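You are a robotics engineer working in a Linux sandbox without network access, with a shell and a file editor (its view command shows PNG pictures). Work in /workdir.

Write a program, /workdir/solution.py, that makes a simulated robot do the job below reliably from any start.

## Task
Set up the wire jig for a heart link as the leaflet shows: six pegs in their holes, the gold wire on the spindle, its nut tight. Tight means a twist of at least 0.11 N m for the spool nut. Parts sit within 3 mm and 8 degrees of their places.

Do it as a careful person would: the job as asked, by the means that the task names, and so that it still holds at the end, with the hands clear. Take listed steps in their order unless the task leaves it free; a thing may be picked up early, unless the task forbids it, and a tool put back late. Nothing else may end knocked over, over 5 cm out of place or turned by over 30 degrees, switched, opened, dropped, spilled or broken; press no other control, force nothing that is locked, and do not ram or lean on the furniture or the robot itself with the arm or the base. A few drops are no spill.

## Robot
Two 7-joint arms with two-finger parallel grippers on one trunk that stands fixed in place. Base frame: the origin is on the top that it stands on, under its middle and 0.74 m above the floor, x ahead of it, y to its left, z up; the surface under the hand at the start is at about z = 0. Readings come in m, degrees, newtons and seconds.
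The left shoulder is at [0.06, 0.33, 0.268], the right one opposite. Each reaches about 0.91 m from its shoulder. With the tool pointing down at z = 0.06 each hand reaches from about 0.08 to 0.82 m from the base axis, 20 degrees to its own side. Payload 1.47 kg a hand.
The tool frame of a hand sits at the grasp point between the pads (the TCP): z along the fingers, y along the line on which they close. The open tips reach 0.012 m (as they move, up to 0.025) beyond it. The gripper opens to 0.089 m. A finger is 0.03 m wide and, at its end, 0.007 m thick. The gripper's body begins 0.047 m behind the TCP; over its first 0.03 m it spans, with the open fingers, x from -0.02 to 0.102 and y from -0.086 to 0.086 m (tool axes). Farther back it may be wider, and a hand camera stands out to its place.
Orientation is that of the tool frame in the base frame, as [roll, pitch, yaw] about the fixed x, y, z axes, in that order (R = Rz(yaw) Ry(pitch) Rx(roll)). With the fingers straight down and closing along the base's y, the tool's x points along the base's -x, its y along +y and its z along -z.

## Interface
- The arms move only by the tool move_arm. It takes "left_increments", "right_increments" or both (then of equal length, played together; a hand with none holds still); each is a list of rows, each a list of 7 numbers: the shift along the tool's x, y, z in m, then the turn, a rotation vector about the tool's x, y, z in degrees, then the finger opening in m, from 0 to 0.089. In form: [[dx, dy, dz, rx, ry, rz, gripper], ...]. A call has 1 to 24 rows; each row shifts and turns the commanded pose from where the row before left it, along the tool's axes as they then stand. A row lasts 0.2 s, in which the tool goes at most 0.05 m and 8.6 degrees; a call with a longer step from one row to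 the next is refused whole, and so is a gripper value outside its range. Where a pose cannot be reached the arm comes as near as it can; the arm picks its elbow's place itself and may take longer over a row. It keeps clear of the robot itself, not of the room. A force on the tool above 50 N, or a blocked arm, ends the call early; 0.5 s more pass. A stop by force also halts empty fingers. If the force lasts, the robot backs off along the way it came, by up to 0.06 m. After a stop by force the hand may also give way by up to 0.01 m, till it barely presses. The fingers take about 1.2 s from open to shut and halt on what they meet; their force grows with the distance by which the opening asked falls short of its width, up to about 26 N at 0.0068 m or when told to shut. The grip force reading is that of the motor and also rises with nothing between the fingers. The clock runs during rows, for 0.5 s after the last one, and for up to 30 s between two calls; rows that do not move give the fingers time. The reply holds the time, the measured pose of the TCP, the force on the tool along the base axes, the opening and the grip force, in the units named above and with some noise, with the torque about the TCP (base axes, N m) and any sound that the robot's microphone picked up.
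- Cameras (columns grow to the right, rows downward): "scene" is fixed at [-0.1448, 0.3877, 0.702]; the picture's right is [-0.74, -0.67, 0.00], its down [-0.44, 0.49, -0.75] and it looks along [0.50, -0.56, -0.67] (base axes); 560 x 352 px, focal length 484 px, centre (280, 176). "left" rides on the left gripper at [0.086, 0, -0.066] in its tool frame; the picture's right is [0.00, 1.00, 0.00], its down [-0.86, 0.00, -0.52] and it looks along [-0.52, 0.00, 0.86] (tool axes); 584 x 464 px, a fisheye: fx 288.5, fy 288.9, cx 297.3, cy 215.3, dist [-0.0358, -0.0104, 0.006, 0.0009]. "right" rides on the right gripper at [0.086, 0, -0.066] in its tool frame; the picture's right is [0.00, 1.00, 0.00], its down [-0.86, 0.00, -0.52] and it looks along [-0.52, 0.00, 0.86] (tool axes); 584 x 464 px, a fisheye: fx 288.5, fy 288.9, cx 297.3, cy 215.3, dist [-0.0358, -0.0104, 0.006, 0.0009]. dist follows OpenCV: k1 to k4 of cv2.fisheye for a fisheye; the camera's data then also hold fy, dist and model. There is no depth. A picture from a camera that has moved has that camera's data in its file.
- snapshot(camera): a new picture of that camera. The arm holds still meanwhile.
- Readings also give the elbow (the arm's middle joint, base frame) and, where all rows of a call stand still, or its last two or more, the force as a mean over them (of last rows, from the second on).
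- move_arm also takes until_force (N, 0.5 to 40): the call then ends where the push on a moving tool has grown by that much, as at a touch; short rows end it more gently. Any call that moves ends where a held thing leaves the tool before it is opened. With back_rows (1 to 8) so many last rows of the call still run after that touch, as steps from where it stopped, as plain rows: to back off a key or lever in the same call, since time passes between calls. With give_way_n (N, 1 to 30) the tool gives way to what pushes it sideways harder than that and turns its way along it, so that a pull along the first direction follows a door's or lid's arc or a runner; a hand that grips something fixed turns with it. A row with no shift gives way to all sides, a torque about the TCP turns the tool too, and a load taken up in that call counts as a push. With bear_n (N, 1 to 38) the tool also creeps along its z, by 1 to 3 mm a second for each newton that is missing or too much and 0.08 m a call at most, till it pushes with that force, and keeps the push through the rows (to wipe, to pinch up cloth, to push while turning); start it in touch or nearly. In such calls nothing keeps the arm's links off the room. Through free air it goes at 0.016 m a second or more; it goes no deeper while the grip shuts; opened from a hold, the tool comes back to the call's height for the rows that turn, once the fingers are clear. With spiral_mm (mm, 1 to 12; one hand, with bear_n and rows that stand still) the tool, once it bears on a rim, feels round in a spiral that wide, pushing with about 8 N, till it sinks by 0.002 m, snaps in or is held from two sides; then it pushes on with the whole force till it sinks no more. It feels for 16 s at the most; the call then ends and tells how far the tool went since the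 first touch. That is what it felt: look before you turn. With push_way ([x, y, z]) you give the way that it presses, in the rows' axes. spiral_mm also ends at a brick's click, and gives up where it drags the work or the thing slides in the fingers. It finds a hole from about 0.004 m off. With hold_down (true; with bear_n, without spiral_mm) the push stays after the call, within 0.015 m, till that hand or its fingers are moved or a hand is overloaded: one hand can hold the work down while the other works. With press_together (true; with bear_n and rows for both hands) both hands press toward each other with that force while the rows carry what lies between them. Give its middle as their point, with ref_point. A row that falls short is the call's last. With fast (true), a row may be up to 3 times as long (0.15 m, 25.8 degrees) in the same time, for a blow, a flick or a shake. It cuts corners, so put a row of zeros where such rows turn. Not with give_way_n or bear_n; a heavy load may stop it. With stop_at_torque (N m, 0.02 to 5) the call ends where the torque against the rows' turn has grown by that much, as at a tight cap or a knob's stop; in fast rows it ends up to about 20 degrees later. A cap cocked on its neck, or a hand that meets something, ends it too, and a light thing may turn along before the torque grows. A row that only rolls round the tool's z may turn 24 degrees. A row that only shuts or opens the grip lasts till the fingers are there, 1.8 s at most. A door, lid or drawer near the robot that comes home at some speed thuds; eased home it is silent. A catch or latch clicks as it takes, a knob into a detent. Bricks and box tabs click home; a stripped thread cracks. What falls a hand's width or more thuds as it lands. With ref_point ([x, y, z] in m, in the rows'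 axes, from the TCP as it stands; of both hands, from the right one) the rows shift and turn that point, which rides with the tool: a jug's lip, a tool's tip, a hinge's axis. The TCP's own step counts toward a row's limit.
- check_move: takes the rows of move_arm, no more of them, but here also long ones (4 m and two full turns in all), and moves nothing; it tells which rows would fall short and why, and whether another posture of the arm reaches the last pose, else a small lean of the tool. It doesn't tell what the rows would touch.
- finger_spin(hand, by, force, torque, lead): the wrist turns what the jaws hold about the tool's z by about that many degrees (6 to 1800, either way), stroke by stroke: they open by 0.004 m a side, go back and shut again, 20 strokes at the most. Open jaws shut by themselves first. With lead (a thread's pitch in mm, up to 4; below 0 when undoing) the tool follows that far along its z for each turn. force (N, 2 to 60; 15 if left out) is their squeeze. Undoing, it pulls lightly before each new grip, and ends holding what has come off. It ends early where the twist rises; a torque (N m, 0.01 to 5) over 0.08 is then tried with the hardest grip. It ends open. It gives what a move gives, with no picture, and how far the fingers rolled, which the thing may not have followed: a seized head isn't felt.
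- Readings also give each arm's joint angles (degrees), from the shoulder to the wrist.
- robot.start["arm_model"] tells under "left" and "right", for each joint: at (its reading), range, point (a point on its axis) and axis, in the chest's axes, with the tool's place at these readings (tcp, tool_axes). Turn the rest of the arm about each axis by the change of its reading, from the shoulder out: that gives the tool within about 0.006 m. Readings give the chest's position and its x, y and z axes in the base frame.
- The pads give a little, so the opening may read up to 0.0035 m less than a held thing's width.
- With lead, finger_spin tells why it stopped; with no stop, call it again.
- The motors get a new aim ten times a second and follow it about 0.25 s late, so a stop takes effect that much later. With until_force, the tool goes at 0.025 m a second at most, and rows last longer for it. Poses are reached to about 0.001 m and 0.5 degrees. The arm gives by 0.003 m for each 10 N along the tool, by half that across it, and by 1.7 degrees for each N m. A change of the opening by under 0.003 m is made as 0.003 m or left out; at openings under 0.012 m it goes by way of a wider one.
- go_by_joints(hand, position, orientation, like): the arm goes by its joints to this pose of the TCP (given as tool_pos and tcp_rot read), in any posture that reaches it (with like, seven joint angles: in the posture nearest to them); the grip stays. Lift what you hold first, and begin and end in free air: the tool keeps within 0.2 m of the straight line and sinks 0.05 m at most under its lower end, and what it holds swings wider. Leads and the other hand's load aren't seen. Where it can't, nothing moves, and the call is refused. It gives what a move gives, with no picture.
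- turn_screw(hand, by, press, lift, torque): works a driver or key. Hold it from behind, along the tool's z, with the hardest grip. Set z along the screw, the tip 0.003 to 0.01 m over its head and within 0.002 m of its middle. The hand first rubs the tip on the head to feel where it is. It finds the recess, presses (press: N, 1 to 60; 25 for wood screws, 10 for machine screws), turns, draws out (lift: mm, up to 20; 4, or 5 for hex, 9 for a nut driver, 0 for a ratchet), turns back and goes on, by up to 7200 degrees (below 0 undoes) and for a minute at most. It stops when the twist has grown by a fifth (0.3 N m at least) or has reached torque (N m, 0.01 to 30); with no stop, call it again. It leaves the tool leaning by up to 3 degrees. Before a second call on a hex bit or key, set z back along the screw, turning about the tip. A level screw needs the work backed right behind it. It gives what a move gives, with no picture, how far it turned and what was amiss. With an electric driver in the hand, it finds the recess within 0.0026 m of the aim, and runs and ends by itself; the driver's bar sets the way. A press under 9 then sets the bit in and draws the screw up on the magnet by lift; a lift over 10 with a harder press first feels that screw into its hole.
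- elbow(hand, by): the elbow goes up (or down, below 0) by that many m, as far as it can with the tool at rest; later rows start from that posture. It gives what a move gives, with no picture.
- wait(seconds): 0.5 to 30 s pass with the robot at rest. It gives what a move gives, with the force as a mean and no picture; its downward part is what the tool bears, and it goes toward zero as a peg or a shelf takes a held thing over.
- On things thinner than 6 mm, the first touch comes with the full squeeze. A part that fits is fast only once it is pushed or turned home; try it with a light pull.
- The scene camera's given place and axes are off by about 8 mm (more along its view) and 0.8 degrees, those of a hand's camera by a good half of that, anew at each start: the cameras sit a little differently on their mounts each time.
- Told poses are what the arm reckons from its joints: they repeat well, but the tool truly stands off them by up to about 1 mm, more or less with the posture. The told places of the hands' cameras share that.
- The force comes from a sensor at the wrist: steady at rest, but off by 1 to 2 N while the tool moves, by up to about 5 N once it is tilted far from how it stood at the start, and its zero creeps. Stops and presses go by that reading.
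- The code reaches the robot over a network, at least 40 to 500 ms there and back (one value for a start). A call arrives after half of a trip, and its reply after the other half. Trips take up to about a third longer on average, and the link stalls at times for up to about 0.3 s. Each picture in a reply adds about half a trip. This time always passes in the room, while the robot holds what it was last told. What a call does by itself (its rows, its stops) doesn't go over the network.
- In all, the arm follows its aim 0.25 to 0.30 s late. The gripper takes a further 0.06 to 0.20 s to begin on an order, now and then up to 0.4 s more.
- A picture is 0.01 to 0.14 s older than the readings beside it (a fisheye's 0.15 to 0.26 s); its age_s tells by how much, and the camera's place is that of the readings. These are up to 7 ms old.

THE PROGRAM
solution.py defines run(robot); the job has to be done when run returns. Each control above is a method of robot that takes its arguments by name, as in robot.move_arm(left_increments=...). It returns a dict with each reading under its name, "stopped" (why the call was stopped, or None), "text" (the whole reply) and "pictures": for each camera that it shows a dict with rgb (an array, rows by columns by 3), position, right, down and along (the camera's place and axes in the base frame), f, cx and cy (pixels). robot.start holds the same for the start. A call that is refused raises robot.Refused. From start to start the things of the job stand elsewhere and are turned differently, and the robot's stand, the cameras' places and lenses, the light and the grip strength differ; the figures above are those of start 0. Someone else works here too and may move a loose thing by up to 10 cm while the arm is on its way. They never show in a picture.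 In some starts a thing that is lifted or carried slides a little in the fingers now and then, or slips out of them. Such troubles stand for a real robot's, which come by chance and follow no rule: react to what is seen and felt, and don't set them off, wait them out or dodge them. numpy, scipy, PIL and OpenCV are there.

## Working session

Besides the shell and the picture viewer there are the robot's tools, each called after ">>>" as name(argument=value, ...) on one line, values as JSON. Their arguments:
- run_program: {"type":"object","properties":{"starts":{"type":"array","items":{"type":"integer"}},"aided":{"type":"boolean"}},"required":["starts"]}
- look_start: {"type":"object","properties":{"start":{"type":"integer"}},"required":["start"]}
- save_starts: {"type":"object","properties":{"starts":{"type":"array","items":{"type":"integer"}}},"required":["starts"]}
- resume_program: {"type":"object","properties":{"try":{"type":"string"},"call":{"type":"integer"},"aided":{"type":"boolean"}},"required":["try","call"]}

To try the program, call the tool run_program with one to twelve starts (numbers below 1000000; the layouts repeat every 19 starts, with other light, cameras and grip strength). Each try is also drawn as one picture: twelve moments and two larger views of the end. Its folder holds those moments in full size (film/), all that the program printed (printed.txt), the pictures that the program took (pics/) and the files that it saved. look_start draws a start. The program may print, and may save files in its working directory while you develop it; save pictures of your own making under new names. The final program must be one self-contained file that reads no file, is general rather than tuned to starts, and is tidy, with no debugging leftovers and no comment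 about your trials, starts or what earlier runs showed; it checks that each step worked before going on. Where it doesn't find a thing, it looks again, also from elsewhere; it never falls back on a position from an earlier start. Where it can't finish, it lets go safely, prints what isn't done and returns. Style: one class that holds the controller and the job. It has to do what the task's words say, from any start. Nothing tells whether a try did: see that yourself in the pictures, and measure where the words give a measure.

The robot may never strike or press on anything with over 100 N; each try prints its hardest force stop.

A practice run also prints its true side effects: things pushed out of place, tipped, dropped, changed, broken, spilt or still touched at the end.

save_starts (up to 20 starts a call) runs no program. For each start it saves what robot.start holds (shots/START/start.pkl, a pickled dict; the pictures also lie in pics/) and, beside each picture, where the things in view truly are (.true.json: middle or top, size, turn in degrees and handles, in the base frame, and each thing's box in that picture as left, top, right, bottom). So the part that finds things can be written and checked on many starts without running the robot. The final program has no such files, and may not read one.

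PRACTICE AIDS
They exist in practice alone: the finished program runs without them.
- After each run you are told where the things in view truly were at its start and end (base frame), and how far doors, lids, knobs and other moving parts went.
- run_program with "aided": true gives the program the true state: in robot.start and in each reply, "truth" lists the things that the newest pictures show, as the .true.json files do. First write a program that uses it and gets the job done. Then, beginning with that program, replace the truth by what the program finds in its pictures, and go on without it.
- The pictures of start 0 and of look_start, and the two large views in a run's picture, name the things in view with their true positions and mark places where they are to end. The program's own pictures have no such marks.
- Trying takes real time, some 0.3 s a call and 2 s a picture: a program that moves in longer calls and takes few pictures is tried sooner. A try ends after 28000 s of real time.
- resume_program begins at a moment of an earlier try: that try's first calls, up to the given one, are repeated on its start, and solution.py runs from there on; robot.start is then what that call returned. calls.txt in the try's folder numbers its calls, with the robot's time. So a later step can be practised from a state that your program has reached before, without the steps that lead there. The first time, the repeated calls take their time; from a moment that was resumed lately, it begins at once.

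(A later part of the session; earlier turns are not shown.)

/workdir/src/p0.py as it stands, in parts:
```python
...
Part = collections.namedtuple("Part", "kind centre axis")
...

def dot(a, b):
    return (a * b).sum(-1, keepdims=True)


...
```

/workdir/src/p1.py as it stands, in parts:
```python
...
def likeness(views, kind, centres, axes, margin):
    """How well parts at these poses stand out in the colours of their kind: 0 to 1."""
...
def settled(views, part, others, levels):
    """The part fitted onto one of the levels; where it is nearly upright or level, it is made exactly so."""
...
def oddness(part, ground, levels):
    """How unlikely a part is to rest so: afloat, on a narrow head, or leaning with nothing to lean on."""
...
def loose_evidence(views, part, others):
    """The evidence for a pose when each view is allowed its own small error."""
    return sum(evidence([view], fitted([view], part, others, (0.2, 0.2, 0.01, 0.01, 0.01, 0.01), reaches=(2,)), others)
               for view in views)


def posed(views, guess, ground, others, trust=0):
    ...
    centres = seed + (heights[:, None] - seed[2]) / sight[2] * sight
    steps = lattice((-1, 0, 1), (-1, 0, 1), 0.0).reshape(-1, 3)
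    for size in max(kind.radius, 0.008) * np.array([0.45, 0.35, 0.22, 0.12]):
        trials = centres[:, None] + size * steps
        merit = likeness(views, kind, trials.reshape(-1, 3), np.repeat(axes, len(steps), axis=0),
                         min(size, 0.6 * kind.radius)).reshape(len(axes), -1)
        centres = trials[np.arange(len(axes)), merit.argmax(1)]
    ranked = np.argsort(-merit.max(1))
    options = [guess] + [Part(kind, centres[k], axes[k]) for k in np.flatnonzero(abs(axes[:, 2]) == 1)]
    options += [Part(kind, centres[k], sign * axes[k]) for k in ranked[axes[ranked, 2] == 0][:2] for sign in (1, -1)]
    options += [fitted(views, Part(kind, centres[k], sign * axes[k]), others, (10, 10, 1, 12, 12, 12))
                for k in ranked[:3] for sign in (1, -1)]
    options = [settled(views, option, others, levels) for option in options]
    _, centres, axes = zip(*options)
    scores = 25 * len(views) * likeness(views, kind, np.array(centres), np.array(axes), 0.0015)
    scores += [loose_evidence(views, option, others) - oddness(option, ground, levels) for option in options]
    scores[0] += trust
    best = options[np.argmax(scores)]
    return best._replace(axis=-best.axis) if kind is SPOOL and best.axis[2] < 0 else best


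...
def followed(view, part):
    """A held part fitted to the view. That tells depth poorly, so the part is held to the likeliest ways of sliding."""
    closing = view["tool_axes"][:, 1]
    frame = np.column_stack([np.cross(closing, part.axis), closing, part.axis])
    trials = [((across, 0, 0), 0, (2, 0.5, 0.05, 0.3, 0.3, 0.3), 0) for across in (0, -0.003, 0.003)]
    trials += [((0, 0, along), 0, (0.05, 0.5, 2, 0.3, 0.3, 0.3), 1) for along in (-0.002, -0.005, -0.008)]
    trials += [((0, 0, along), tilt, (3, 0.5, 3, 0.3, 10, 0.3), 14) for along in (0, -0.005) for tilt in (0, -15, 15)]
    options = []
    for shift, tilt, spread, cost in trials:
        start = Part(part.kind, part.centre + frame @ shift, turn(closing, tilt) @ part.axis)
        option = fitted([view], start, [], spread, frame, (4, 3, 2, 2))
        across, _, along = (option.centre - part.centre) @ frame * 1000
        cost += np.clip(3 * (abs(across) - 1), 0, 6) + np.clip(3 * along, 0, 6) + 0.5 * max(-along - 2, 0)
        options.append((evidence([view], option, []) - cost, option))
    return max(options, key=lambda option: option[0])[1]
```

```bash
cd /workdir && cat src/p2.py
```

```text
# ---------------------------------------------------------------- the controller and the job

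class JigSetter:
    """Drives both arms and does the job. A setback is raised as a RuntimeError and answered by a fresh survey."""

    def __init__(self, robot):
        self.robot, self.reading = robot, robot.start
        self.opening = dict.fromkeys(SIDE, OPEN)
        self.mat_tint = dict.fromkeys(SIDE, MAT_TINT)
        self.mount, self.held, self.parked = {}, {}, set()
        self.jig, self.furniture = None, np.zeros(MAP_SHAPE, np.float32)
        self.loose, self.doubted, self.done = [], [], []
        self.threaded, self.tight = None, False

    # ---- moving

    def pose(self, hand):
        axes = Rotation.from_euler("xyz", self.reading[hand + "_tcp_rot"], degrees=True).as_matrix()
        return np.array(self.reading[hand + "_tool_pos"]), axes

    def wound(self, hand):
        return winding(hand, *self.pose(hand), 180 + SIDE[hand] * self.reading[hand + "_joint angles"][6])

    def gap(self, hand):
        return self.reading[hand + "_finger_gap"]

    def play(self, hand, rows, **options):
        self.parked.discard(hand)
        self.reading = self.robot.move_arm(**{hand + "_increments": rows}, **options)

    def grip(self, hand, opening):
        self.opening[hand] = opening
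        self.play(hand, [[0] * 6 + [opening]])

    def rows_to(self, hand, position, axes, pace=0.045):
        return rows_through(way(hand, self.pose(hand), self.wound(hand), (position, axes), pace), self.opening[hand])

    def go(self, hand, position, axes, pace=0.045, until_force=None):
        """Goes straight to a pose and tells whether the touch that was asked for came first."""
        for _ in range(8):
            rows = self.rows_to(hand, position, axes, pace)
            self.play(hand, rows[:24], **({"until_force": until_force} if until_force else {}))
            if self.reading["stopped"] or len(rows) <= 24:
                break
        stopped = self.reading["stopped"] or ""
        if until_force and stopped and "left the tool" not in stopped:
            return True
        if stopped or apart(self.pose(hand)[0], position) > 0.006:
            raise RuntimeError(f"the {hand} arm fell short: {stopped or 'out of reach'}")
        return False

    def line_up(self, hand, position, axes):
        for _ in range(3):
            self.go(hand, position, axes, 0.01)
            if apart(self.pose(hand)[0][:2], position[:2]) < 0.0004:
                break

    def draw_back(self, hand, shift, pace=0.02):
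        position, axes = self.pose(hand)
        self.go(hand, position + shift, axes, pace)

    def travel(self, hand, position, axes):
        """Goes to a pose, or to above it, at the least safe height. The wrist turns well away from the arm's base."""
        start, start_axes = self.pose(hand)
        stations = [(start, start_axes), (outward(hand, start, 0.29), start_axes),
                    (outward(hand, position, 0.29), axes), (position, axes)]
        if apart(start, position) < 0.08 and np.trace(start_axes.T @ axes) > 2.9:
            del stations[1:3]
        ground = self.ground(self.others() if self.jig is not None else ())
        ground = widened(np.where(ground > 0.3, 0, ground).clip(0.055), 10)
        poses = [pose for a, b in zip(stations, stations[1:])
                 for pose in way(hand, a, winding(hand, *a, self.wound(hand)), b, 0.015)]
        height = 0.012 + 0.026 * (hand in self.held) - min(
            clearance(ground, place * (1, 1, 0), place_axes, self.gap(hand)) for place, place_axes in poses)
        for place, place_axes in stations:
            place = risen(hand, place, height)
            if apart(place, self.pose(hand)[0]) > 0.002 or np.trace(place_axes.T @ self.pose(hand)[1]) < 2.999:
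                self.go(hand, place, place_axes)

    def reaches(self, hand, position, axes):
        self.park(OTHER[hand])
        above = outward(hand, position, 0.29) + 0.1 * UP, axes
        poses = way(hand, self.pose(hand), self.wound(hand), above)[:-1:6] + [above]
        poses += [(place, axes) for place in (risen(hand, position, 0.13), position - 0.04 * axes[:, 2], position,
                                              risen(hand, position, position[2] + 0.018))]
        verdict = self.robot.check_move(**{hand + "_increments": rows_through(poses, self.opening[hand])})
        return "fall short" not in verdict["text"]

    def park(self, hand):
        """Takes the arm aside and into its usual posture, also where a joint at its stop bars the straight way."""
        if hand in self.parked:
            return
        position, axes = np.array([0.33, 0.44 * SIDE[hand], 0.25]), pointing_down(90 * SIDE[hand], 15)
        try:
            if self.jig is not None:
                self.travel(hand, position, axes)
        except RuntimeError:
            here, here_axes = self.pose(hand)
            self.play(hand, self.rows_to(hand, risen(hand, here, 0.24), here_axes))
        orientation = Rotation.from_matrix(axes).as_euler("xyz", degrees=True)
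        self.reading = self.robot.go_by_joints(hand=hand, position=position.tolist(), orientation=orientation.tolist(),
                                               like=PARKED_JOINTS)
        self.parked.add(hand)

    # ---- looking

    def look(self, hand):
        self.reading = self.robot.wait(seconds=0.5)
        picture = self.robot.snapshot(camera=hand)["pictures"][hand]
        view = prepared(picture, *self.pose(hand), self.gap(hand), self.mount.get(hand, MOUNT), self.mat_tint[hand])
        self.mat_tint[hand] = view["mat_tint"]
        return view if self.jig is None else dict(view, floor=self.floor())

    def look_from(self, hand, position, axes):
        self.park(OTHER[hand])
        self.travel(hand, np.array(position), axes)
        return self.look(hand)

    def look_down_on(self, hand, place):
        axes = pointing_down(90 * SIDE[hand], 15)
        return self.look_from(hand, outward(hand, np.r_[(place - axes @ MOUNT[:3])[:2], 0.14], 0.27), axes)

    def sweep(self, hand, x, ys, yaw):
        self.grip(hand, OPEN)
        for y in ys:
            yield self.look_from(hand, (x, SIDE[hand] * y, 0.19), pointing_down(SIDE[hand] * yaw, 15))

    def find_jig(self, views):
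        for view in views:
            pose = spot_jig(view)
            if pose is not None:
                self.jig = pose
                return view
        raise RuntimeError("the jig isn't seen")

    def calibrate(self, hand):
        """Finds the camera's place on its hand from pictures of the jig, taken all round."""
        self.find_jig(self.sweep(hand, 0.33, (0.08, 0.18, 0.0, 0.3, -0.08), 90))
        views = [self.look_from(hand, np.r_[self.jig[:2], height], pointing_down(SIDE[hand] * yaw, lean))
                 for yaw, lean, height in ((90, 0, 0.17), (0, 25, 0.13), (0, 0, 0.13), (180, 0, 0.13), (180, 20, 0.13))]
        mount = calibrated(views, MOUNT)
        if mount is None:
            raise RuntimeError(f"the {hand} camera's pictures of the jig don't agree")
        self.mount[hand] = mount

    def seated(self, step):
        return Part(step.kind, placed(self.jig, step.place), UP)

    def fixed(self):
        """The spindle and the parts that are in their places."""
        return [Part(ROD, placed(self.jig, (0, SPINDLE, ROD.half)), UP), *map(self.seated, self.done)]

    def others(self, part=None):
        return self.fixed() + [other for other in self.loose if other is not part]

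    def floor(self):
        floor = self.furniture.copy()
        if self.jig is not None:
            build_up(floor, placed(self.jig, PLATE_CORNERS), PLATE)
        return floor

    def ground(self, parts):
        ground = self.floor()
        for rim in itertools.chain(*map(rims, parts)):
            build_up(ground, rim, rim[:, 2].max())
        return ground

    def shown(self, views, step, rise=0.0):
        """The step's part as the views show it in its place, or so much above it; None where they don't."""
        expected = Part(step.kind, self.seated(step).centre + rise * UP, UP)
        others = [self.seated(other) for other in self.done if other is not step]
        part = fitted(views, expected, others, (1, 1, 1, 2, 2, 2), reaches=(4, 3, 2, 2))
        return part if apart(part.centre, expected.centre) < 0.0025 and credit(views, part, others) > 1.12 else None

    def inspect(self):
        """Finds the jig anew and notes which steps it shows as done."""
        hand = "left" if self.jig[1] > 0.04 else "right"
        self.find_jig(self.sweep(hand, 0.33, (0.08, 0.18, 0.0, 0.3, -0.08), 90))
        views = [self.look_from(hand, placed(self.jig, (0, y, 0.1)), pointing_down(yaw, lean))
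                 for y, yaw, lean in ((-0.07, 270 if hand == "right" else 180, 0), (-0.03, 180, 0), (-0.03, 0, 0))]
        self.find_jig(views)
        nuts = [self.shown(views, STEPS[-1], rise) for rise in (0, 0.003, 0.006, 0.009)]
        self.threaded, self.tight = next(filter(None, nuts), None), self.tight and bool(nuts[0])
        self.done = [step for step in STEPS[:-1] if self.shown(views, step)] + [STEPS[-1]] * self.tight
        return views

    def survey(self):
        """Maps the board and finds the parts that are still to be fitted, from more and more places if need be."""
        views, pending = self.inspect(), [step.kind for step in STEPS if step not in self.done]
        if self.threaded and not self.tight:
            pending.pop()
        for stations, extra, least in SWEEPS if pending else ():
            views += [view for hand in SIDE for view in self.sweep(hand, *stations)]
            self.furniture, foot = furniture(views, self.jig)
            floor, ground, self.loose = self.floor(), self.ground(self.fixed()[1:]), []
            views = [dict(view, floor=floor) for view in views]
            points = lattice(np.arange(0.06, foot + 0.05, 0.003), np.arange(-0.6, 0.6, 0.003), 0.0)
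            for kind in filter(pending.count, (SPOOL, NUT, LARGE, MEDIUM, SLIM)):
                found = search(views, kind, ground, points, self.others(), pending.count(kind) + extra)
                found = [part for value, part in found if value > least]
                self.loose += sorted(found, key=self.doubt)[:pending.count(kind)]
            if sum(part.kind is pending[0] and not self.doubt(part) for part in self.loose) == pending.count(pending[0]):
                break

    def doubt(self, part):
        return sum(other.kind is part.kind and overlap(part, other) for other in self.doubted)

    # ---- planning

    def seating(self, hand, held, step, grounds):
        """The cost and the tool axes of the best way to set the held part in: with room, and the holes in sight."""
        options = []
        for yaw in range(0, 360, 15):
            position, axes = tool_for(held, self.seated(step).centre, UP, pointing_down(yaw + self.jig[3]))
            cost = strain(hand, position, axes) + 15 * apart((position + axes @ MOUNT[:3])[:2], self.jig[:2])
            options.append((cost + crowding(grounds, position, axes, 2 * step.kind.radius + 0.006), axes))
        return min(options, key=lambda option: option[0])

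    def options(self, part, ways):
        """These ways to grip the part as grasps of either hand, with the costs that are quickly told."""
        openings = [(0.016, 0, 0), (0.009, 0, 1), (0.005, 0, 3)]
        if abs(part.axis[2]) < 0.1:
            openings += [(0.012, 0.0035, 3.5), (0.012, -0.0035, 3.5)]
        for (cost, purpose, tip, axes, width), hand in itertools.product(ways, SIDE):
            position = tip - tip_reach(width) * axes[:, 2]
            cost += strain(hand, position, axes) + 5 * max(-SIDE[hand] * position[1], 0)
            cost += abs(winding(hand, position, axes) - self.wound(hand)) / 200 + 0.5 * (hand in self.parked)
            for spare, aside, penalty in openings:
                gap = max(width, 2 * part.kind.radius * (purpose == "pass")) + spare
                yield cost + penalty, Grasp(purpose, hand, position + aside * axes[:, 1], axes, width, gap)

    def plan(self, part, step):
        """The best grasp of the part that has room and is in reach; a makeshift one only where there is no other."""
        grounds, seatings, reached = margins(self.ground(self.others(part))), {}, {}
        for ways in (grips, makeshift_grips):
            least, best = np.inf, None
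            for cost, grasp in sorted(self.options(part, ways(part)), key=lambda option: option[0]):
                if cost >= least:
                    break
                purpose, hand, position, axes, width, gap = grasp
                for back in (0, 0.02):
                    if cost < least:
                        cost += crowding(grounds, position - back * axes[:, 2], axes, gap, width) / (1 + 100 * back)
                if cost < least and purpose == "seat":
                    held = in_tool(part, position, axes)
                    key = hand, *held.centre.round(3), *held.axis.round(1)
                    if key not in seatings:
                        seatings[key] = self.seating(hand, held, step, grounds)[0]
                    cost += seatings[key]
                if cost < least - 0.1:
                    key = hand, *axes.ravel().round(2)
                    if key not in reached:
                        reached[key] = self.reaches(hand, position, axes)
                    if reached[key]:
                        least, best = cost, grasp
            if best:
                return best
        raise RuntimeError(f"the {part.kind.name} can't be reached")

    # ---- handling

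    def close_on(self, hand, part, width=None):
        """Shuts the fingers on the part and checks that they hold something, of this width if one is given."""
        self.grip(hand, SHUT)
        self.reading = self.robot.wait(seconds=0.5)
        if self.gap(hand) < 0.0015 or width and not -0.0035 < self.gap(hand) - width < 0.002:
            self.grip(hand, min(max(self.gap(hand), 2 * part.kind.radius) + 0.008, OPEN))
            raise RuntimeError(f"the fingers didn't close on the {part.kind.name}")
        self.held[hand] = in_tool(part, *self.pose(hand))

    def release(self, hand, spare):
        self.grip(hand, min(max(self.gap(hand), 2 * self.held.pop(hand).kind.radius) + spare, OPEN))

    def in_hand(self, hand, view):
        """Notes how the view shows the held part to sit in the fingers."""
        part = followed(view, carried(self.held[hand], *self.pose(hand)))
        if self.gap(hand) < 0.0015 or credit([view], part, []) < 0.6:
            raise RuntimeError(f"the {part.kind.name} isn't seen in the fingers")
        self.held[hand] = in_tool(part, *self.pose(hand))

    def close_look(self, part, step):
        """Looks at the part from above and from where it is to be taken. Returns the views, its pose and the grasp."""
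        others, ground = self.others(part), self.ground(self.fixed()[1:])
        views, grasp = [self.look_down_on("left" if part.centre[1] > 0 else "right", part.centre)], None
        for _ in range(5):
            self.loose = [other for other in self.loose if other is not part]
            part = posed(views, part, ground, others, 4 if grasp else 10)
            if credit(views, part, others) < (0.9 if grasp else 0.6):
                raise RuntimeError(f"the {part.kind.name} isn't where it was seen")
            self.loose.append(part)
            earlier, grasp = grasp, self.plan(part, step)
            if earlier and grasp.hand == earlier.hand and np.trace(earlier.axes.T @ grasp.axes) > 2.9:
                return views, part, grasp
            self.grip(grasp.hand, min(grasp.gap, OPEN))
            views.append(self.look_from(grasp.hand, grasp.position - 0.04 * grasp.axes[:, 2], grasp.axes))
        raise RuntimeError(f"the views of the {part.kind.name} don't agree")

    def reach_in(self, grasp):
        _, hand, position, axes, _, gap = grasp
        self.grip(hand, min(gap, OPEN))
        self.line_up(hand, position - 0.04 * axes[:, 2], axes)
        if self.go(hand, position, axes, 0.003, until_force=4):
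            self.draw_back(hand, -0.001 * axes[:, 2])
        if apart(self.pose(hand)[0], position) > 0.0035:
            raise RuntimeError("the fingers met something on their way in")

    def pick_up(self, part, step):
        """Takes the part and lifts it. Returns the grasp. A part that can't be taken stays in doubt."""
        self.doubted.append(part)
        views, part, grasp = self.close_look(part, step)
        hand, closing = grasp.hand, grasp.axes[:, 1]
        self.reach_in(grasp)
        near = fitted(views + [self.look(hand)], part, self.others(part), (2, 2, 0.1, 0.1, 0.1, 2), reaches=(4, 3, 2, 2))
        aside = (near.centre - part.centre + grasp.position - self.pose(hand)[0]) @ closing
        if abs(aside) > 0.0008:
            self.draw_back(hand, aside * closing)
        self.close_on(hand, near, None if grasp.purpose == "move" else grasp.width)
        self.loose.pop()
        self.doubted.pop()
        position, axes = self.pose(hand)
        self.go(hand, risen(hand, position, position[2] + 0.018), axes, 0.004)
        return grasp

    def put_down(self, hand):
        """Sets the held part down on a roomy spot of the mat, well within the arms' reach."""
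        held, ground = self.held[hand], self.ground(self.others())
        room = cv2.distanceTransform((abs(ground - MAT) < 0.001).astype(np.uint8), cv2.DIST_L2, 3) / 1000
        spots = lattice(np.arange(0.2, 0.46, 0.015), np.arange(-0.48, 0.48, 0.015), MAT).reshape(-1, 3)
        costs = 6 * apart(spots, self.pose(hand)[0]) - 150 * np.minimum(height_at(room, spots), 0.065)
        costs += sum(60 * np.maximum(0.26 - apart(spots[:, :2], middle[:2]), 0) for middle in SHOULDER.values())
        options, grounds, lean = [], margins(ground), laying(held)[1]
        for k, yaw in itertools.product(np.argsort(costs)[:200:4], range(0, 360, 30)):
            axes = pointing_down(yaw, lean)
            part = carried(held, np.zeros(3), axes)
            height = max(-underside(part), 0.001 - (gripper_skin(round(self.gap(hand), 3)) @ axes[2]).min())
            position = spots[k] - part.centre * (1, 1, 0) + height * UP
            turning = abs(winding(hand, position, axes) - self.wound(hand)) / 200
            options.append((costs[k] + strain(hand, position, axes) + turning, position, axes))
        for cost, position, axes in sorted(options, key=lambda option: option[0]):
            roomy = crowding(grounds, position + 0.002 * UP, axes, min(self.gap(hand) + 0.025, OPEN)) == 0
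            if cost < np.inf and roomy and self.reaches(hand, position, axes):
                self.travel(hand, position, axes)
                self.go(hand, position + 0.004 * UP, axes, 0.01, until_force=3) or \
                    self.go(hand, position, axes, 0.001, until_force=2)
                self.loose.append(carried(held, *self.pose(hand)))
                break
        self.release(hand, 0.012)
        self.draw_back(hand, -0.04 * self.pose(hand)[1][:, 2], 0.01)

    def hand_over(self, giver):
        """Holds out the part's head for the other hand, which takes it from there. Returns that hand."""
        taker, side, kind = OTHER[giver], SIDE[giver], self.held[giver].kind
        across = abs(self.held[giver].axis[0]) > 0.7
        toward, axes = np.array([0.0, -side, 0.0]), pointing_down(-90 * side, 90)
        offer = pointing_down(270 * side) if across else pointing_down(90 * side, 90)
        self.travel(giver, *tool_for(self.held[giver], HAND_OVER, toward, offer))
        self.grip(taker, 2 * kind.radius + 0.016)
        self.travel(taker, HAND_OVER + 0.15 * toward, axes)
        views = []
        for distance, drop in ((0.09, 0.05), (0.06, 0.0)):
            self.go(taker, HAND_OVER + distance * toward - drop * UP, axes)
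            views.append(self.look(taker))
        start = carried(self.held[giver], *self.pose(giver))
        options = [(fitted(views, start._replace(centre=start.centre + shift), [], (3, 3, 3, free, free, free)), cost)
                   for shift in np.vstack([np.zeros(3), 0.004 * np.eye(3), -0.004 * np.eye(3)])
                   for free, cost in ((0.1, 0), (8, 15))]
        part, _ = max(options, key=lambda option: loose_evidence(views, option[0], []) - option[1])
        if self.gap(giver) < 0.0015 or credit(views, part, []) < 0.6:
            raise RuntimeError(f"the {kind.name} isn't seen in the fingers")
        position, giver_axes = self.pose(giver)
        covered = ((position + gripper_skin(0.004) @ giver_axes.T - part.centre) @ part.axis)[:400].max()
        depth = min(kind.depth, kind.half - covered - 0.002)
        head = Part(kind, (0, 0, tip_reach(2 * kind.radius) - depth + kind.half), -UP)
        position, axes = tool_for(head, part.centre, part.axis, axes)
        self.line_up(taker, position - 0.025 * axes[:, 2], axes)
        self.go(taker, position, axes, 0.002, until_force=4)
        self.close_on(taker, part, 2 * kind.radius)
        self.release(giver, 0.012)
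        self.draw_back(giver, -0.06 * giver_axes[:, 2])
        self.draw_back(taker, 0.08 * toward)
        self.park(giver)
        self.park(taker)
        return taker

    def fetch(self, step):
        """Gets a part for the step into a hand with its head toward the wrist. Returns that hand."""
        for _ in range(5):
            parts = [part for part in self.loose if part.kind is step.kind]
            if not parts:
                raise RuntimeError(f"no {step.kind.name} is seen")
            on_jig = lambda part: height_at(self.floor(), part.centre[None])[0] > RACK + 0.001
            grasp = self.pick_up(min(parts, key=lambda part: 3 * self.doubt(part) - 4 * on_jig(part) - part.axis[2]), step)
            if grasp.purpose != "move":
                return self.hand_over(grasp.hand) if grasp.purpose == "pass" else grasp.hand
            self.put_down(grasp.hand)
        raise RuntimeError(f"the {step.kind.name} won't lie so that it can be taken")

    def over_place(self, hand, step, height, axes):
        """The tool pose that holds the part upright with its foot so high above where it starts to go on."""
        foot = np.r_[step.place[:2], step.entry - PLATE + height]
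        centre = placed(self.jig, foot) + (step.kind.half + step.kind.pin) * UP
        return tool_for(self.held[hand], centre, UP, axes)

    def sunk(self, hand, step):
        return step.entry + self.jig[2] - PLATE - underside(carried(self.held[hand], *self.pose(hand)))

    def bring(self, hand, step):
        """Carries the held part to just above its place, wherever the jig now stands. Returns the tool's axes."""
        for _ in range(3):
            cost, axes = self.seating(hand, self.held[hand], step, margins(self.ground(self.others())))
            if cost == np.inf:
                raise RuntimeError(f"there is no room to set the {step.kind.name} in")
            self.park(OTHER[hand])
            self.travel(hand, *self.over_place(hand, step, 0.02, axes))
            (position, _), expected = self.pose(hand), self.jig
            self.in_hand(hand, self.find_jig(self.look_from(hand, position + rise * UP, axes) for rise in (0, 0.06)))
            if apart(self.jig[:3], expected[:3]) < 0.005:
                break
        self.travel(hand, *self.over_place(hand, step, 0.02, axes))
        self.go(hand, *self.over_place(hand, step, 0.006, axes), 0.004, until_force=4)
        return axes

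    def seat(self, hand, step):
        """Sets the held part on. A touch on the rim tells how it sits in the fingers, and so mends the next aim."""
        axes, home = self.bring(hand, step), max(0.65 * step.push, step.push - 0.006)
        for attempt in range(5):
            view = self.look(hand)
            pose, count = fit_jig(view, self.jig)
            if count < 6 or apart(pose[:3], self.jig[:3]) > 0.004:
                raise RuntimeError("the jig isn't where it was seen")
            self.jig = pose
            self.in_hand(hand, view)
            self.line_up(hand, *self.over_place(hand, step, 0.003, axes))
            self.go(hand, *self.over_place(hand, step, -0.003, axes), 0.0008, until_force=4) or \
                self.go(hand, *self.over_place(hand, step, -step.push - 0.003, axes), 0.0015, until_force=4)
            sunk = self.sunk(hand, step)
            if sunk < min(home, 0.0065):
                held, sight = self.held[hand], self.held[hand].centre - self.mount[hand][:3]
                self.held[hand] = held._replace(centre=held.centre + sight * sunk / (axes[2] @ sight))
            if sunk < home and (attempt % 2 or sunk > 0.0065):
                self.play(hand, [[0] * 6 + [SHUT]] * 2, bear_n=8, spiral_mm=3, push_way=(-axes[2]).tolist())
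            if self.sunk(hand, step) >= home:
                return
            self.draw_back(hand, (0.005 + max(self.sunk(hand, step), 0)) * UP, 0.004)
        raise RuntimeError(f"the {step.kind.name} doesn't go on")

    def tighten(self, hand, lead):
        """Runs the nut between the fingers down until it is tight."""
        self.held.pop(hand, None)
        for _ in range(4):
            self.reading = self.robot.finger_spin(hand=hand, by=900, force=15, torque=NUT_TORQUE, lead=lead)
            self.tight = "rose to the torque" in (self.reading["stopped"] or "")
            if self.tight:
                break
        self.grip(hand, 2 * NUT.radius + 0.012)

    def do(self, step):
        if step.kind is NUT and self.threaded:
            grasp = self.plan(self.threaded, step)
            hand, rise = grasp.hand, self.threaded.centre[2] - self.seated(step).centre[2]
            self.park(OTHER[hand])
            self.travel(hand, grasp.position, grasp.axes)
            self.reach_in(grasp)
            self.tighten(hand, NUT_LEAD if rise > 0.002 else 0.1)
        else:
            hand = self.fetch(step)
            self.seat(hand, step)
            self.tighten(hand, NUT_LEAD) if step.kind is NUT else self.release(hand, 0.006)
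        self.draw_back(hand, 0.035 * UP, 0.006)
        if step.kind is NUT and not self.tight:
            raise RuntimeError("the nut doesn't get tight")
        if not self.shown([self.look(hand)], step):
            raise RuntimeError(f"the {step.kind.name} isn't seen in its place")
        self.done.append(step)

    def clear_hands(self):
        """Sets down what is still held and parks both arms."""
        self.reading = self.robot.wait(seconds=1)
        for hand in sorted(SIDE, key=lambda hand: hand in self.held):
            self.park(hand)
            if hand in self.held and self.gap(hand) > 0.0015:
                self.put_down(hand)
                self.park(hand)
            self.held.pop(hand, None)

    def go_on(self):
        """Takes stock and does the steps that are left, in their order."""
        self.clear_hands()
        for hand in SIDE:
            if hand not in self.mount:
                self.calibrate(hand)
        self.survey()
        for step in STEPS:
            if step not in self.done:
                self.do(step)
        self.inspect()

    def attempt(self, action):
        try:
            action()
        except (RuntimeError, self.robot.Refused) as setback:
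            print(f"Setback: {setback}.")
            return False
        return True

    def work(self):
        furthest, fruitless = 0, 0
        while len(self.done) < len(STEPS) and fruitless < 8:
            self.attempt(self.go_on)
            fruitless = 0 if len(self.done) > furthest else fruitless + 1
            furthest = max(furthest, len(self.done))
        any(self.attempt(self.clear_hands) for _ in range(3))
        missing = [step.kind.name for step in STEPS if step not in self.done]
        print("Not done: " + ", ".join(missing) + "." if missing else "The jig is set up and its nut is tight.")


def run(robot):
    JigSetter(robot).work()
```

```bash
cd /workdir && cat dev/foot.py && cat dev/t1.py dev/t_bench.py dev/t_sur.py dev/dv.py && cat mk.sh lg.sh && ls && ls runs 2>/dev/null | tail -30
```

```text
# ==== DEV
import pickle, sys, time, traceback, random
np.set_printoptions(precision=1, suppress=True, linewidth=200)
FORCE, FORCE_MAX, FORCE_KINDS = 0.0, 5, None
KN = {'large peg': LARGE, 'slim peg': SLIM, 'medium peg': MEDIUM, 'jig spool': SPOOL, 'spool nut': NUT}
LOG = open('log.txt', 'w')
def log(*a):
    _print(*a, file=LOG); LOG.flush()
def tilt(p): return round(angle_between(p.axis, UP))
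def fmt(p): return f"{p.kind.name} {p.centre*1e3} t{tilt(p)}"
class Dev(JigSetter):
    def __init__(self, robot):
        super().__init__(robot); self.views = []; self.truth = None; self.stats = []; self.trigger = None; self.forced = []; self.checks = 0
        self.rng = random.Random(str(robot.start['left_tool_pos']) + str(robot.start['pictures']['scene']['position']))
    def T(self): return f"[{self.reading['time']:.0f}s v{len(self.views)-1}]"
    def err(self, p):
        c = p.centre - p.axis * p.kind.pin / 2
        ts = [t for t in self.truth or [] if KN.get(t['name']) is p.kind]
        if not ts: return ''
        t = min(ts, key=lambda t: apart(c, np.array(t['centre'])))
        return f"err{(c - t['centre'])*1e3} tt{t['tilt']}"
    def look(self, hand):
        snap = self.robot.snapshot; box = {}
        class R:
            def __getattr__(s, n): return getattr(real, n)
            def snapshot(s, **k): box['r'] = snap(**k); return box['r']
        real = self.robot; self.robot = R()
        try: v = super().look(hand)
        finally: self.robot = real
        self.truth = box['r'].get('truth')
        keep = {k: x for k, x in v.items() if k not in ('colour', 'red', 'open', 'green', 'wood', 'white', 'pink', 'black', 'brass', 'floor')}
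        keep.update(hand=hand, truth=self.truth, time=self.reading['time'], jig=self.jig, held=self.held.get(hand), loose=list(self.loose), done=[STEPS.index(s) for s in self.done],
                    tag='/'.join(f.name for f in traceback.extract_stack()[-7:-1]))
        for k in ('held',):
            if keep[k] is not None: keep[k] = (keep[k].kind.name, keep[k].centre, keep[k].axis)
        keep['loose'] = [(p.kind.name, p.centre, p.axis) for p in keep['loose']]
        self.views.append(keep); v['n'] = len(self.views) - 1
        return v
    def play(self, hand, rows, **o):
        if self.trigger and hand in self.held and len(self.held) == 1 and not o and rows[0][6] == SHUT and self.reading['time'] + .2 * len(rows) > self.trigger and np.any(np.array(rows)[:, :6]):
            k = int(np.clip((self.trigger - self.reading['time']) / .2, 1, len(rows))); self.trigger = None; self.forced.append(self.held[hand].kind)
            rows = [list(r) for r in rows[:k + 3]]
            for r in rows[max(k - 2, 0):]: r[6] = min(self.gap(hand) + .012, OPEN)
            super().play(hand, rows + [[0] * 6 + [rows[-1][6]]]); super().play(hand, [[0] * 7])
            self.reading = dict(self.reading, stopped='FORCED: the held thing left the tool')
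        else: super().play(hand, rows, **o)
        extra = self.reading['text'].split('time:')[0].strip()
        if self.reading['stopped'] or 'ound' in extra: log(self.T(), '   stop', hand, self.pose(hand)[0]*1e3, self.reading[hand+'_ft_force'], (self.reading['stopped'] or '')[:70], '|', extra[-80:] if 'ound' in extra else '')
        if 'out of reach' in self.reading['text']: log(self.T(), '   short', hand, self.pose(hand)[0]*1e3, self.reading[hand+'_joint angles'], [l for l in self.reading['text'].split('\n') if 'out of reach' in l][0][55:200])
    def calibrate(self, hand):
        super().calibrate(hand); log(self.T(), 'mount', hand, (self.mount[hand]-MOUNT)*1e3, 'jig', self.jig*(1e3,1e3,1e3,1))
    def survey(self):
        t = time.process_time(); n = len(self.views); super().survey()
        log(self.T(), 'survey', len(self.views) - n, 'views', 'cpu %.0f' % (time.process_time()-t), 'done', [STEPS.index(s) for s in self.done], 'jig', self.jig*(1e3,1e3,1e3,1), 'threaded' * bool(self.threaded))
        self.truth = [t for v in self.views[n:] for t in v['truth'] or []]
        for p in self.loose: log('     ', fmt(p), self.err(p))
    def shown(self, views, step, rise=0.):
        e = self.seated(step); e = e._replace(centre=e.centre + rise * UP); o = [self.seated(x) for x in self.done if x is not step]
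        p = fitted(views, e, o, (1, 1, 1, 2, 2, 2), reaches=(4, 3, 2, 2)); r = super().shown(views, step, rise); c = credit(views, p, o)
        if len(views) == 1 or (step in self.done) != bool(r) and not rise or .95 < c < 1.25: log(self.T(), '  shows', STEPS.index(step), rise or '', bool(r), (p.centre-e.centre)*1e3, 't', tilt(p), 'cr %.2f' % c)
        return r
    def plan(self, part, step):
        t = time.process_time(); self.checks = 0
        try: g = super().plan(part, step)
        except RuntimeError: log(self.T(), '  plan', fmt(part), self.err(part), 'NONE', self.checks); raise
        log(self.T(), '  plan', fmt(part), self.err(part), '->', g.purpose, g.hand, 'rho %.0f lean %.0f gap %.0f' % (winding(g.hand, g.position, g.axes), np.degrees(np.arcsin(g.axes[2, 0])), g.gap*1e3), 'no' * bool(self.checks), self.checks or '', 'cpu %.1f' % (time.process_time()-t))
        return g
    def reaches(self, hand, p, a):
        r = super().reaches(hand, p, a); self.checks += not r
        return r
    def close_on(self, hand, part, width=None):
        try: super().close_on(hand, part, width)
        finally: log(self.T(), '  close', hand, fmt(part), self.err(part), 'gap %.1f' % (self.gap(hand)*1e3), 'local', (part.centre-self.pose(hand)[0])@self.pose(hand)[1]*1e3)
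        self.trigger = None
        if self.rng.random() < FORCE and len(self.forced) < FORCE_MAX and self.forced.count(part.kind) < 2 and (not FORCE_KINDS or part.kind in FORCE_KINDS): self.trigger = self.reading['time'] + self.rng.uniform(3, 10)
    def put_down(self, hand):
        self.trigger = None; n = len(self.loose); super().put_down(hand); log(self.T(), '  put_down', fmt(self.loose[-1]) if len(self.loose) > n else 'DROPPED', 'no', self.checks)
    def in_hand(self, hand, view):
        old = self.held[hand]
        try: super().in_hand(hand, view)
        except RuntimeError:
            log(self.T(), '  in_hand lost'); raise
        h = self.held[hand]; p = carried(h, *self.pose(hand))
        log(self.T(), '  in_hand d', (h.centre-old.centre)*1e3, 'ang %.1f' % np.degrees(np.arcsin(h.axis[0])), 'cr %.2f' % credit([view], p, []), 'foot %.1f' % (underside(p)*1e3), self.err(p))
    def tighten(self, hand, lead):
        z = self.pose(hand)[0][2]; super().tighten(hand, lead); log(self.T(), '  tighten', self.tight, 'dz %.1f' % ((self.pose(hand)[0][2]-z)*1e3))
    def do(self, step):
        log(self.T(), 'STEP', STEPS.index(step), step.kind.name); super().do(step)
    def attempt(self, action):
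        def logged():
            try: action()
            except (RuntimeError, self.robot.Refused) as e:
                log(self.T(), 'SETBACK', str(e)[:150], '/'.join(f.name for f in traceback.extract_tb(e.__traceback__)[2:])); self.stats.append((str(e), len(self.done))); self.trigger = None
                if self.stats[-3:] == self.stats[-1:] * 3 and 'left the tool' not in str(e): raise SystemError('repeat')
                raise
        return super().attempt(logged)
_print = print
def print(*a, **k):
    import re
    _print(*[re.sub(r'the \w+ arm fell short: (stopped in row.*?: )?|the held thing |; the commanded.*', '', str(x).replace('Setback:', '-'))[:110] for x in a], **k)
def run(robot):
    j = Dev(robot)
    try: j.work()
    except SystemError: print('GAVE UP')
    finally:
        pickle.dump(j.views, open('views.pkl', 'wb')); print('time', j.reading['time'], 'views', len(j.views), 'cpu %.0f' % time.process_time())
from t_sur import *
vs=load('011_start3'); idx=surveys(vs)[2]; V=[ready(vs[i]) for i in idx]; jig=vs[idx[-1]]['jig']
fl,foot=furniture(V,jig); build_up(fl,placed(jig,PLATE_CORNERS),PLATE); V=[dict(v,floor=fl) for v in V]
s=Part(SLIM,np.array([0.294, 0.087, 0.023]),-UP)
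W=sorted([v for v in V if in_sight(v,s.centre[None])[0]>0],key=lambda v:apart(v['eye'],s.centre))[:3]
import dv
le=dv.loose_evidence
def spy(views,p,o):
    r=le(views,p,o); print((p.centre*1e3).round(1),p.axis.round(2),'%.1f'%r,'%.1f'%(75*likeness(views,p.kind,p.centre[None],p.axis[None],.0015)[0]),[round(likeness([v],p.kind,p.centre[None],p.axis[None],.0015)[0],2) for v in views]); return r
dv.loose_evidence=spy
q=posed(W,s,fl,[]); print('true')
for y in (.080,.082,.084): spy(W,Part(SLIM,np.array([.291,y,.013]),unit(np.array([-.15,-1,0]))),[])
from dv import *
ims=[];bad=0;E=[];t0=time.time();trust=float(sys.argv[1]); marg=[]
for c in pickle.load(open("/workdir/dev/bench.pkl","rb")):
    if len(sys.argv)>2 and not any(a in c["name"] for a in sys.argv[2:]): continue
    p=des(c['prior']); O=[des(q) for q in c['others']]; t=c['truth']; g=c['floor'].astype('f')/1000
    V=[dict(ready(v),floor=g) for v in c['views']]
    if trust<0: p=p._replace(axis=np.array([1.,0,0]),centre=p.centre+[.002,-.002,0])
    q=posed(V,p,g,O,max(trust,0)); e=(mid(q)-t['centre'])*1e3
    if np.linalg.norm(e)>2.5 or abs(tilt(q)-t['tilt'])>6:
        L=np.array([MAT,RACK,PLATE])
        r=settled(V,Part(p.kind,np.array(t['centre'])+UP*p.kind.pin/2,UP) if t['tilt']==0 else des(c['prior']),O,L)
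        print(c['name'],p.kind.name,e.round(1),round(tilt(q)),t['tilt'],'pl %.1f true %.1f'%(loose_evidence(V,q,O)-oddness(q,g,L),loose_evidence(V,r,O)-oddness(r,g,L)),'cr %.2f true %.2f'%(credit(V,q,O),credit(V,r,O)),len(hits(V,q,O)),len(hits(V,r,O)),((mid(r)-t['centre'])*1e3).round(1))
        ims+=[overlay(v,x,O,55 if p.kind is SPOOL else 35,200) for x in (q,r) for v in V]
    else: E.append(e)
print(len(E),np.std(E,axis=0),time.time()-t0)
if ims: save('/workdir/a.png',grid(ims,8))
from dv import *
# t_sur.py run[:k] ...  replays each survey (or the k-th) of a run
def surveys(vs):
    out=[];cur=[]
    for i,v in enumerate(vs):
        if 'survey' in v['tag'] and 'find_jig' not in v['tag']: cur.append(i)
        elif cur and 'survey' not in v['tag'] or cur and 'find_jig' in v['tag']: out.append(cur);cur=[]
    return out+[cur]*bool(cur)
if __name__=='__main__':
  ims=[]
  for a in sys.argv[1:]:
    r=a.split(':')[0]; vs=load(r)
    for n,idx in enumerate(surveys(vs)):
        if ':' in a and str(n) not in a.split(':')[1].split(','): continue
        t0=time.time(); V=[ready(vs[i]) for i in idx]; T=truths([vs[i] for i in idx]); last=vs[idx[-1]]; jig=last['jig']
        fl,foot=furniture(V,jig); build_up(fl,placed(jig,PLATE_CORNERS),PLATE); V=[dict(v,floor=fl) for v in V]
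        others=[Part(ROD,placed(jig,(0,SPINDLE,ROD.half)),UP)]+[Part(STEPS[s].kind,placed(jig,STEPS[s].place),UP) for s in last['done']]
        g=fl.copy()
        for p in others[1:]:
            for rim in rims(p): build_up(g,rim,rim[:,2].max())
        pts=lattice(np.arange(.06,foot+.05,.003),np.arange(-.6,.6,.003),0.)
        print(r,n,idx[0],len(V),end=' ')
        for name,k in (('jig spool',SPOOL),('spool nut',NUT),('large peg',LARGE),('medium peg',MEDIUM),('slim peg',SLIM)):
            cnt=sum(s.kind is k and i not in last['done'] for i,s in enumerate(STEPS))
            if not cnt: continue
            P=search(V,k,g,pts,others,cnt+(2 if len(V)<10 else 5)); out=[]
            for j,(cr,p) in enumerate(P[:cnt+1]):
                t=min([t for t in T if t['name']==name] or [dict(centre=[9,9,9])],key=lambda t:np.linalg.norm(t['centre']-mid(p))); e=np.linalg.norm(t['centre']-mid(p))*1e3
                good=e<3.5 and abs(tilt(p)-t['tilt'])<9
                out.append('%.2f'%cr if good else '(e%.0f t%d/%d %.2f)'%(e,round(tilt(p)),t['tilt'],cr) if e<14 else ('X' if j<cnt else 'x')+'%.2f'%cr+(str((p.centre*1e3).round().astype(int).tolist()) if j<cnt or cr>1.0 else ''))
            others+=[p for cr,p in P[:cnt] if cr>1.1]
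            print('|',k.name[:2]+k.name[-1],' '.join(out),end=' ')
        print('%.0fs'%(time.time()-t0),flush=True)
import pickle,glob,sys,numpy as np,cv2,time
np.set_printoptions(precision=4,suppress=True,linewidth=200)
exec(open('/workdir/src/p0.py').read()+open('/workdir/src/p1.py').read())
def ready(v):
    m=np.r_[v['tool_axes'].T@(v['eye']-v['tool']),Rotation.from_matrix(v['tool_axes'].T@v['axes']).as_rotvec()]
    return prepared(v,v['tool'],v['tool_axes'],v['gap'],m,np.array([-.195,-.05,4.1]))
def load(run):
    f=glob.glob(f'/workdir/runs/{run}/views.pkl')[0]
    return pickle.load(open(f,'rb'))
def save(n,im): cv2.imwrite(n,np.clip(im,0,255).astype(np.uint8)[...,::-1] if im.ndim==3 else np.clip(im,0,255).astype(np.uint8))
def grid(ims,n):
    ims=list(ims)
    while len(ims)%n: ims.append(ims[0]*0)
    return np.vstack([np.hstack(ims[i:i+n]) for i in range(0,len(ims),n)])
def crop(v,P,half=40,z=3,gain=1.0,pts=None,im=None):
    u,w=project(v,np.array(P))
    M=np.array([[1/z,0,u-half],[0,1/z,w-half]])
    im=cv2.warpAffine(v['rgb'] if im is None else im,M,(round(2*half*z),round(2*half*z)),flags=cv2.INTER_CUBIC|cv2.WARP_INVERSE_MAP)
    im=cv2.convertScaleAbs(im,alpha=gain)
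    if pts is not None:
        for q in project(v,pts): cv2.circle(im,(int(round((q[0]-u+half)*z)),int(round((q[1]-w+half)*z))),1,(255,0,0),-1)
    return im
KN={'large peg':LARGE,'slim peg':SLIM,'medium peg':MEDIUM,'jig spool':SPOOL,'spool nut':NUT}
def truths(vs):
    T={}
    for v in vs:
        for t in v['truth'] or []:
            if t['name'] in KN: T[(t['name'],tuple(t['centre']))]=t
    return list(T.values())
def mid(p): return p.centre-p.axis*p.kind.pin/2
def tilt(p): return np.degrees(np.arccos(np.clip(p.axis[2],-1,1)))
RUNS=[r.split('/')[-1] for r in sorted(glob.glob('/workdir/runs/009*'))]+['008_start5']
NK={k.name:k for k in KN.values()}
def des(q): return Part(NK[q[0]],q[1],q[2])
def overlay(v,p,others,half=45,size=320):
    return crop(v,p.centre,half,size/2/half,1.25,outline(v,p,others)[0])
#!/bin/bash
cd /workdir; cat src/p0.py src/p1.py src/p2.py $@ > solution.py; python3 -c "import ast;ast.parse(open('/workdir/solution.py').read())"
#!/bin/bash
# lg.sh run [from-time] [to-time]
awk -v a=${2:-0} -v b=${3:-99999} '{ if (match($0,/^\[[0-9]+s/)) t=substr($0,2,RLENGTH-2)+0; if (t>=a && t<=b) print }' /workdir/runs/$1/log.txt | grep -v 'shows . False.*cr 0\.[0-8]' | sed -e 's/stopped in row/row/; s/the force on the tool changed.*/touch/; s/ cpu [0-9.]*$//; s/  */ /g; s/\[ /[/g; s/ \]/]/g' | cut -c1-170
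a.png
b.png
base0.py
base1.py
caltest.py
dev
fittest.py
lg.sh
mk.sh
pics
runs
sheet.py
sheet0.png
sheet1.png
shots
solution.py
src
src_v1
start0
t_jig.py
util.py
vu.py
002_start13
003_start13
004_start8
005_start13
006_start13
007_start0
008_start5
008_start7
009_start11
009_start17
009_start20
009_start23
009_start26
009_start33
010_start1
010_start2
011_start0
011_start11
011_start14
011_start3
011_start4
011_start5
011_start7
011_start8
012_start0
013_start1
014_start1
015_start1
016_start4
017_start7
```

```bash
cd /workdir/dev && python3 t1.py
```

```text
[293.2  87.6  23. ] [ 0. -0. -1.] -18.0 32.7 [np.float64(0.41), np.float64(0.41), np.float64(0.5)]
[294.   79.3  33. ] [-0. -0.  1.] -22.6 26.9 [np.float64(0.38), np.float64(0.17), np.float64(0.6)]
[290.7  84.8  23. ] [ 0. -0. -1.] -24.9 33.5 [np.float64(0.37), np.float64(0.41), np.float64(0.59)]
[294.3  95.2  13. ] [-0.24 -0.97  0.  ] -28.0 36.4 [np.float64(0.51), np.float64(0.52), np.float64(0.39)]
[294.3  95.2  13. ] [ 0.27  0.96 -0.  ] -1.5 36.5 [np.float64(0.5), np.float64(0.53), np.float64(0.39)]
[291.4  94.3  13. ] [ 0. -1.  0.] -21.0 33.6 [np.float64(0.41), np.float64(0.5), np.float64(0.4)]
[291.5  96.2  13. ] [-0.01  1.    0.  ] -3.7 34.7 [np.float64(0.48), np.float64(0.51), np.float64(0.36)]
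[293.4  90.8  13. ] [-0.21 -0.98 -0.  ] -0.4 31.6 [np.float64(0.42), np.float64(0.39), np.float64(0.44)]
[293.3  91.7  13. ] [ 0.25  0.97 -0.  ] 16.8 33.7 [np.float64(0.45), np.float64(0.44), np.float64(0.44)]
[296.9  77.   27.6] [ 0.26 -0.74  0.62] -10.2 32.6 [np.float64(0.61), np.float64(0.22), np.float64(0.44)]
[296.1  79.   24.8] [-0.3   0.65 -0.7 ] -6.0 38.3 [np.float64(0.68), np.float64(0.38), np.float64(0.41)]
[286.5  77.2  27.4] [-0.29 -0.75  0.6 ] -6.3 31.3 [np.float64(0.24), np.float64(0.59), np.float64(0.39)]
[288.   79.3  23.8] [ 0.35  0.62 -0.7 ] -8.8 37.4 [np.float64(0.39), np.float64(0.61), np.float64(0.49)]
true
[291.  80.  13.] [-0.15 -0.99  0.  ] 6.7 37.1 [np.float64(0.46), np.float64(0.46), np.float64(0.58)]
[291.  82.  13.] [-0.15 -0.99  0.  ] 28.1 38.1 [np.float64(0.43), np.float64(0.52), np.float64(0.59)]
[291.  84.  13.] [-0.15 -0.99  0.  ] -3.3 32.0 [np.float64(0.35), np.float64(0.41), np.float64(0.56)]
```

```bash
cd /workdir && python3 - <<'E'
s=open('src/p1.py').read()
old=s[s.index("    options = [settled(views, option, others, levels) for option in options]\n"):s.index("    return best._replace(axis=-best.axis)")]
new='''
    def judged(rough, bonus=0):
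        part = settled(views, rough, others, levels)
        colour = likeness(views, kind, part.centre[None], part.axis[None], 0.0015)[0]
        return 25 * len(views) * colour + loose_evidence(views, part, others) - oddness(part, ground, levels) + bonus, part

    scored = [judged(guess, trust), *map(judged, options)]
    score, lying = max((entry for entry in scored if abs(entry[1].axis[2]) < 0.01), key=first, default=(-np.inf, None))
    if kind.pin and score > max(map(first, scored)) - 20:
        scored += [judged(Part(kind, lying.centre + shift * kind.half * lying.axis, sign * lying.axis))
                   for shift in (-0.8, -0.4, 0.4, 0.8) for sign in (1, -1)]
    _, best = max(scored, key=first)
'''
s=s.replace(old,new)
s=s.replace("options = [guess] + [Part(kind, centres[k], axes[k]) for k in np.flatnonzero","options = [Part(kind, centres[k], axes[k]) for k in np.flatnonzero")
s=s.replace("key=lambda option: option[0])[1]","key=first)[1]")
open('src/p1.py','w').write(s)
s=open('src/p0.py').read()
s=s.replace('''def dot(a, b):''','''def first(entry):
    return entry[0]


def dot(a, b):''')
open('src/p0.py','w').write(s)
s=open('src/p2.py').read()
s=s.replace("key=lambda option: option[0])","key=first)")
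open('src/p2.py','w').write(s)
E
cd dev && python3 t1.py | tail -14; (python3 t_bench.py 0 > /tmp/b0.txt & python3 t_bench.py -1 > /tmp/b1.txt; wait; cat /tmp/b0.txt /tmp/b1.txt)
```

```text
[286.5  77.2  27.4] [-0.29 -0.75  0.6 ] -6.3 31.3 [np.float64(0.24), np.float64(0.59), np.float64(0.39)]
[288.   79.3  23.8] [ 0.35  0.62 -0.7 ] -8.8 37.4 [np.float64(0.39), np.float64(0.61), np.float64(0.49)]
[291.2  82.5  13. ] [ 0.17  0.99 -0.  ] 11.1 36.1 [np.float64(0.41), np.float64(0.48), np.float64(0.58)]
[291.3  81.7  13. ] [-0.13 -0.99 -0.  ] 31.7 38.1 [np.float64(0.44), np.float64(0.51), np.float64(0.59)]
[292.3  86.9  13. ] [ 0.25  0.97 -0.  ] 7.8 30.6 [np.float64(0.39), np.float64(0.38), np.float64(0.47)]
[292.4  87.2  13. ] [-0.24 -0.97  0.  ] -11.4 30.9 [np.float64(0.39), np.float64(0.38), np.float64(0.47)]
[294.8  96.9  13. ] [ 0.27  0.96 -0.  ] -5.5 34.5 [np.float64(0.49), np.float64(0.49), np.float64(0.35)]
[294.8  96.9  13. ] [-0.25 -0.97  0.  ] -27.6 34.4 [np.float64(0.5), np.float64(0.49), np.float64(0.35)]
[296.1 102.2  13. ] [ 0.27  0.96 -0.  ] -7.4 24.2 [np.float64(0.33), np.float64(0.34), np.float64(0.28)]
[296.2 102.5  13. ] [-0.29 -0.96  0.  ] -34.7 24.0 [np.float64(0.33), np.float64(0.33), np.float64(0.28)]
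true
[291.  80.  13.] [-0.15 -0.99  0.  ] 6.7 37.1 [np.float64(0.46), np.float64(0.46), np.float64(0.58)]
[291.  82.  13.] [-0.15 -0.99  0.  ] 28.1 38.1 [np.float64(0.43), np.float64(0.52), np.float64(0.59)]
[291.  84.  13.] [-0.15 -0.99  0.  ] -3.3 32.0 [np.float64(0.35), np.float64(0.41), np.float64(0.56)]
010_start2:73 slim peg [ -81.7 -302.7  -33. ] 90 0 pl 12.6 true -0.8 cr 1.35 true 0.00 79 1 [0. 0. 0.]
010_start2:113 slim peg [ -82.5 -301.6  -33. ] 90 0 pl 2.5 true -0.8 cr 1.22 true 0.00 85 1 [0. 0. 0.]
70 [0.4736 0.3927 0.2485] 35.0971040725708
010_start2:73 slim peg [ -81.3 -303.5  -33. ] 90 0 pl 13.3 true -0.8 cr 1.36 true 0.00 74 1 [0. 0. 0.]
010_start2:113 slim peg [ -82.1 -302.1  -33. ] 90 0 pl 15.4 true -0.8 cr 1.35 true 0.00 84 1 [0. 0. 0.]
011_start0:57 large peg [ 0.4 -0.4  1.8] 53 46 pl 53.4 true 55.2 cr 1.78 true 1.79 146 146 [ 0.4 -0.3  1.3]
69 [0.4784 0.3893 0.192 ] 33.57393169403076
```

```bash
cd /workdir && ./mk.sh dev/foot.py
```

```text
(no output)
```

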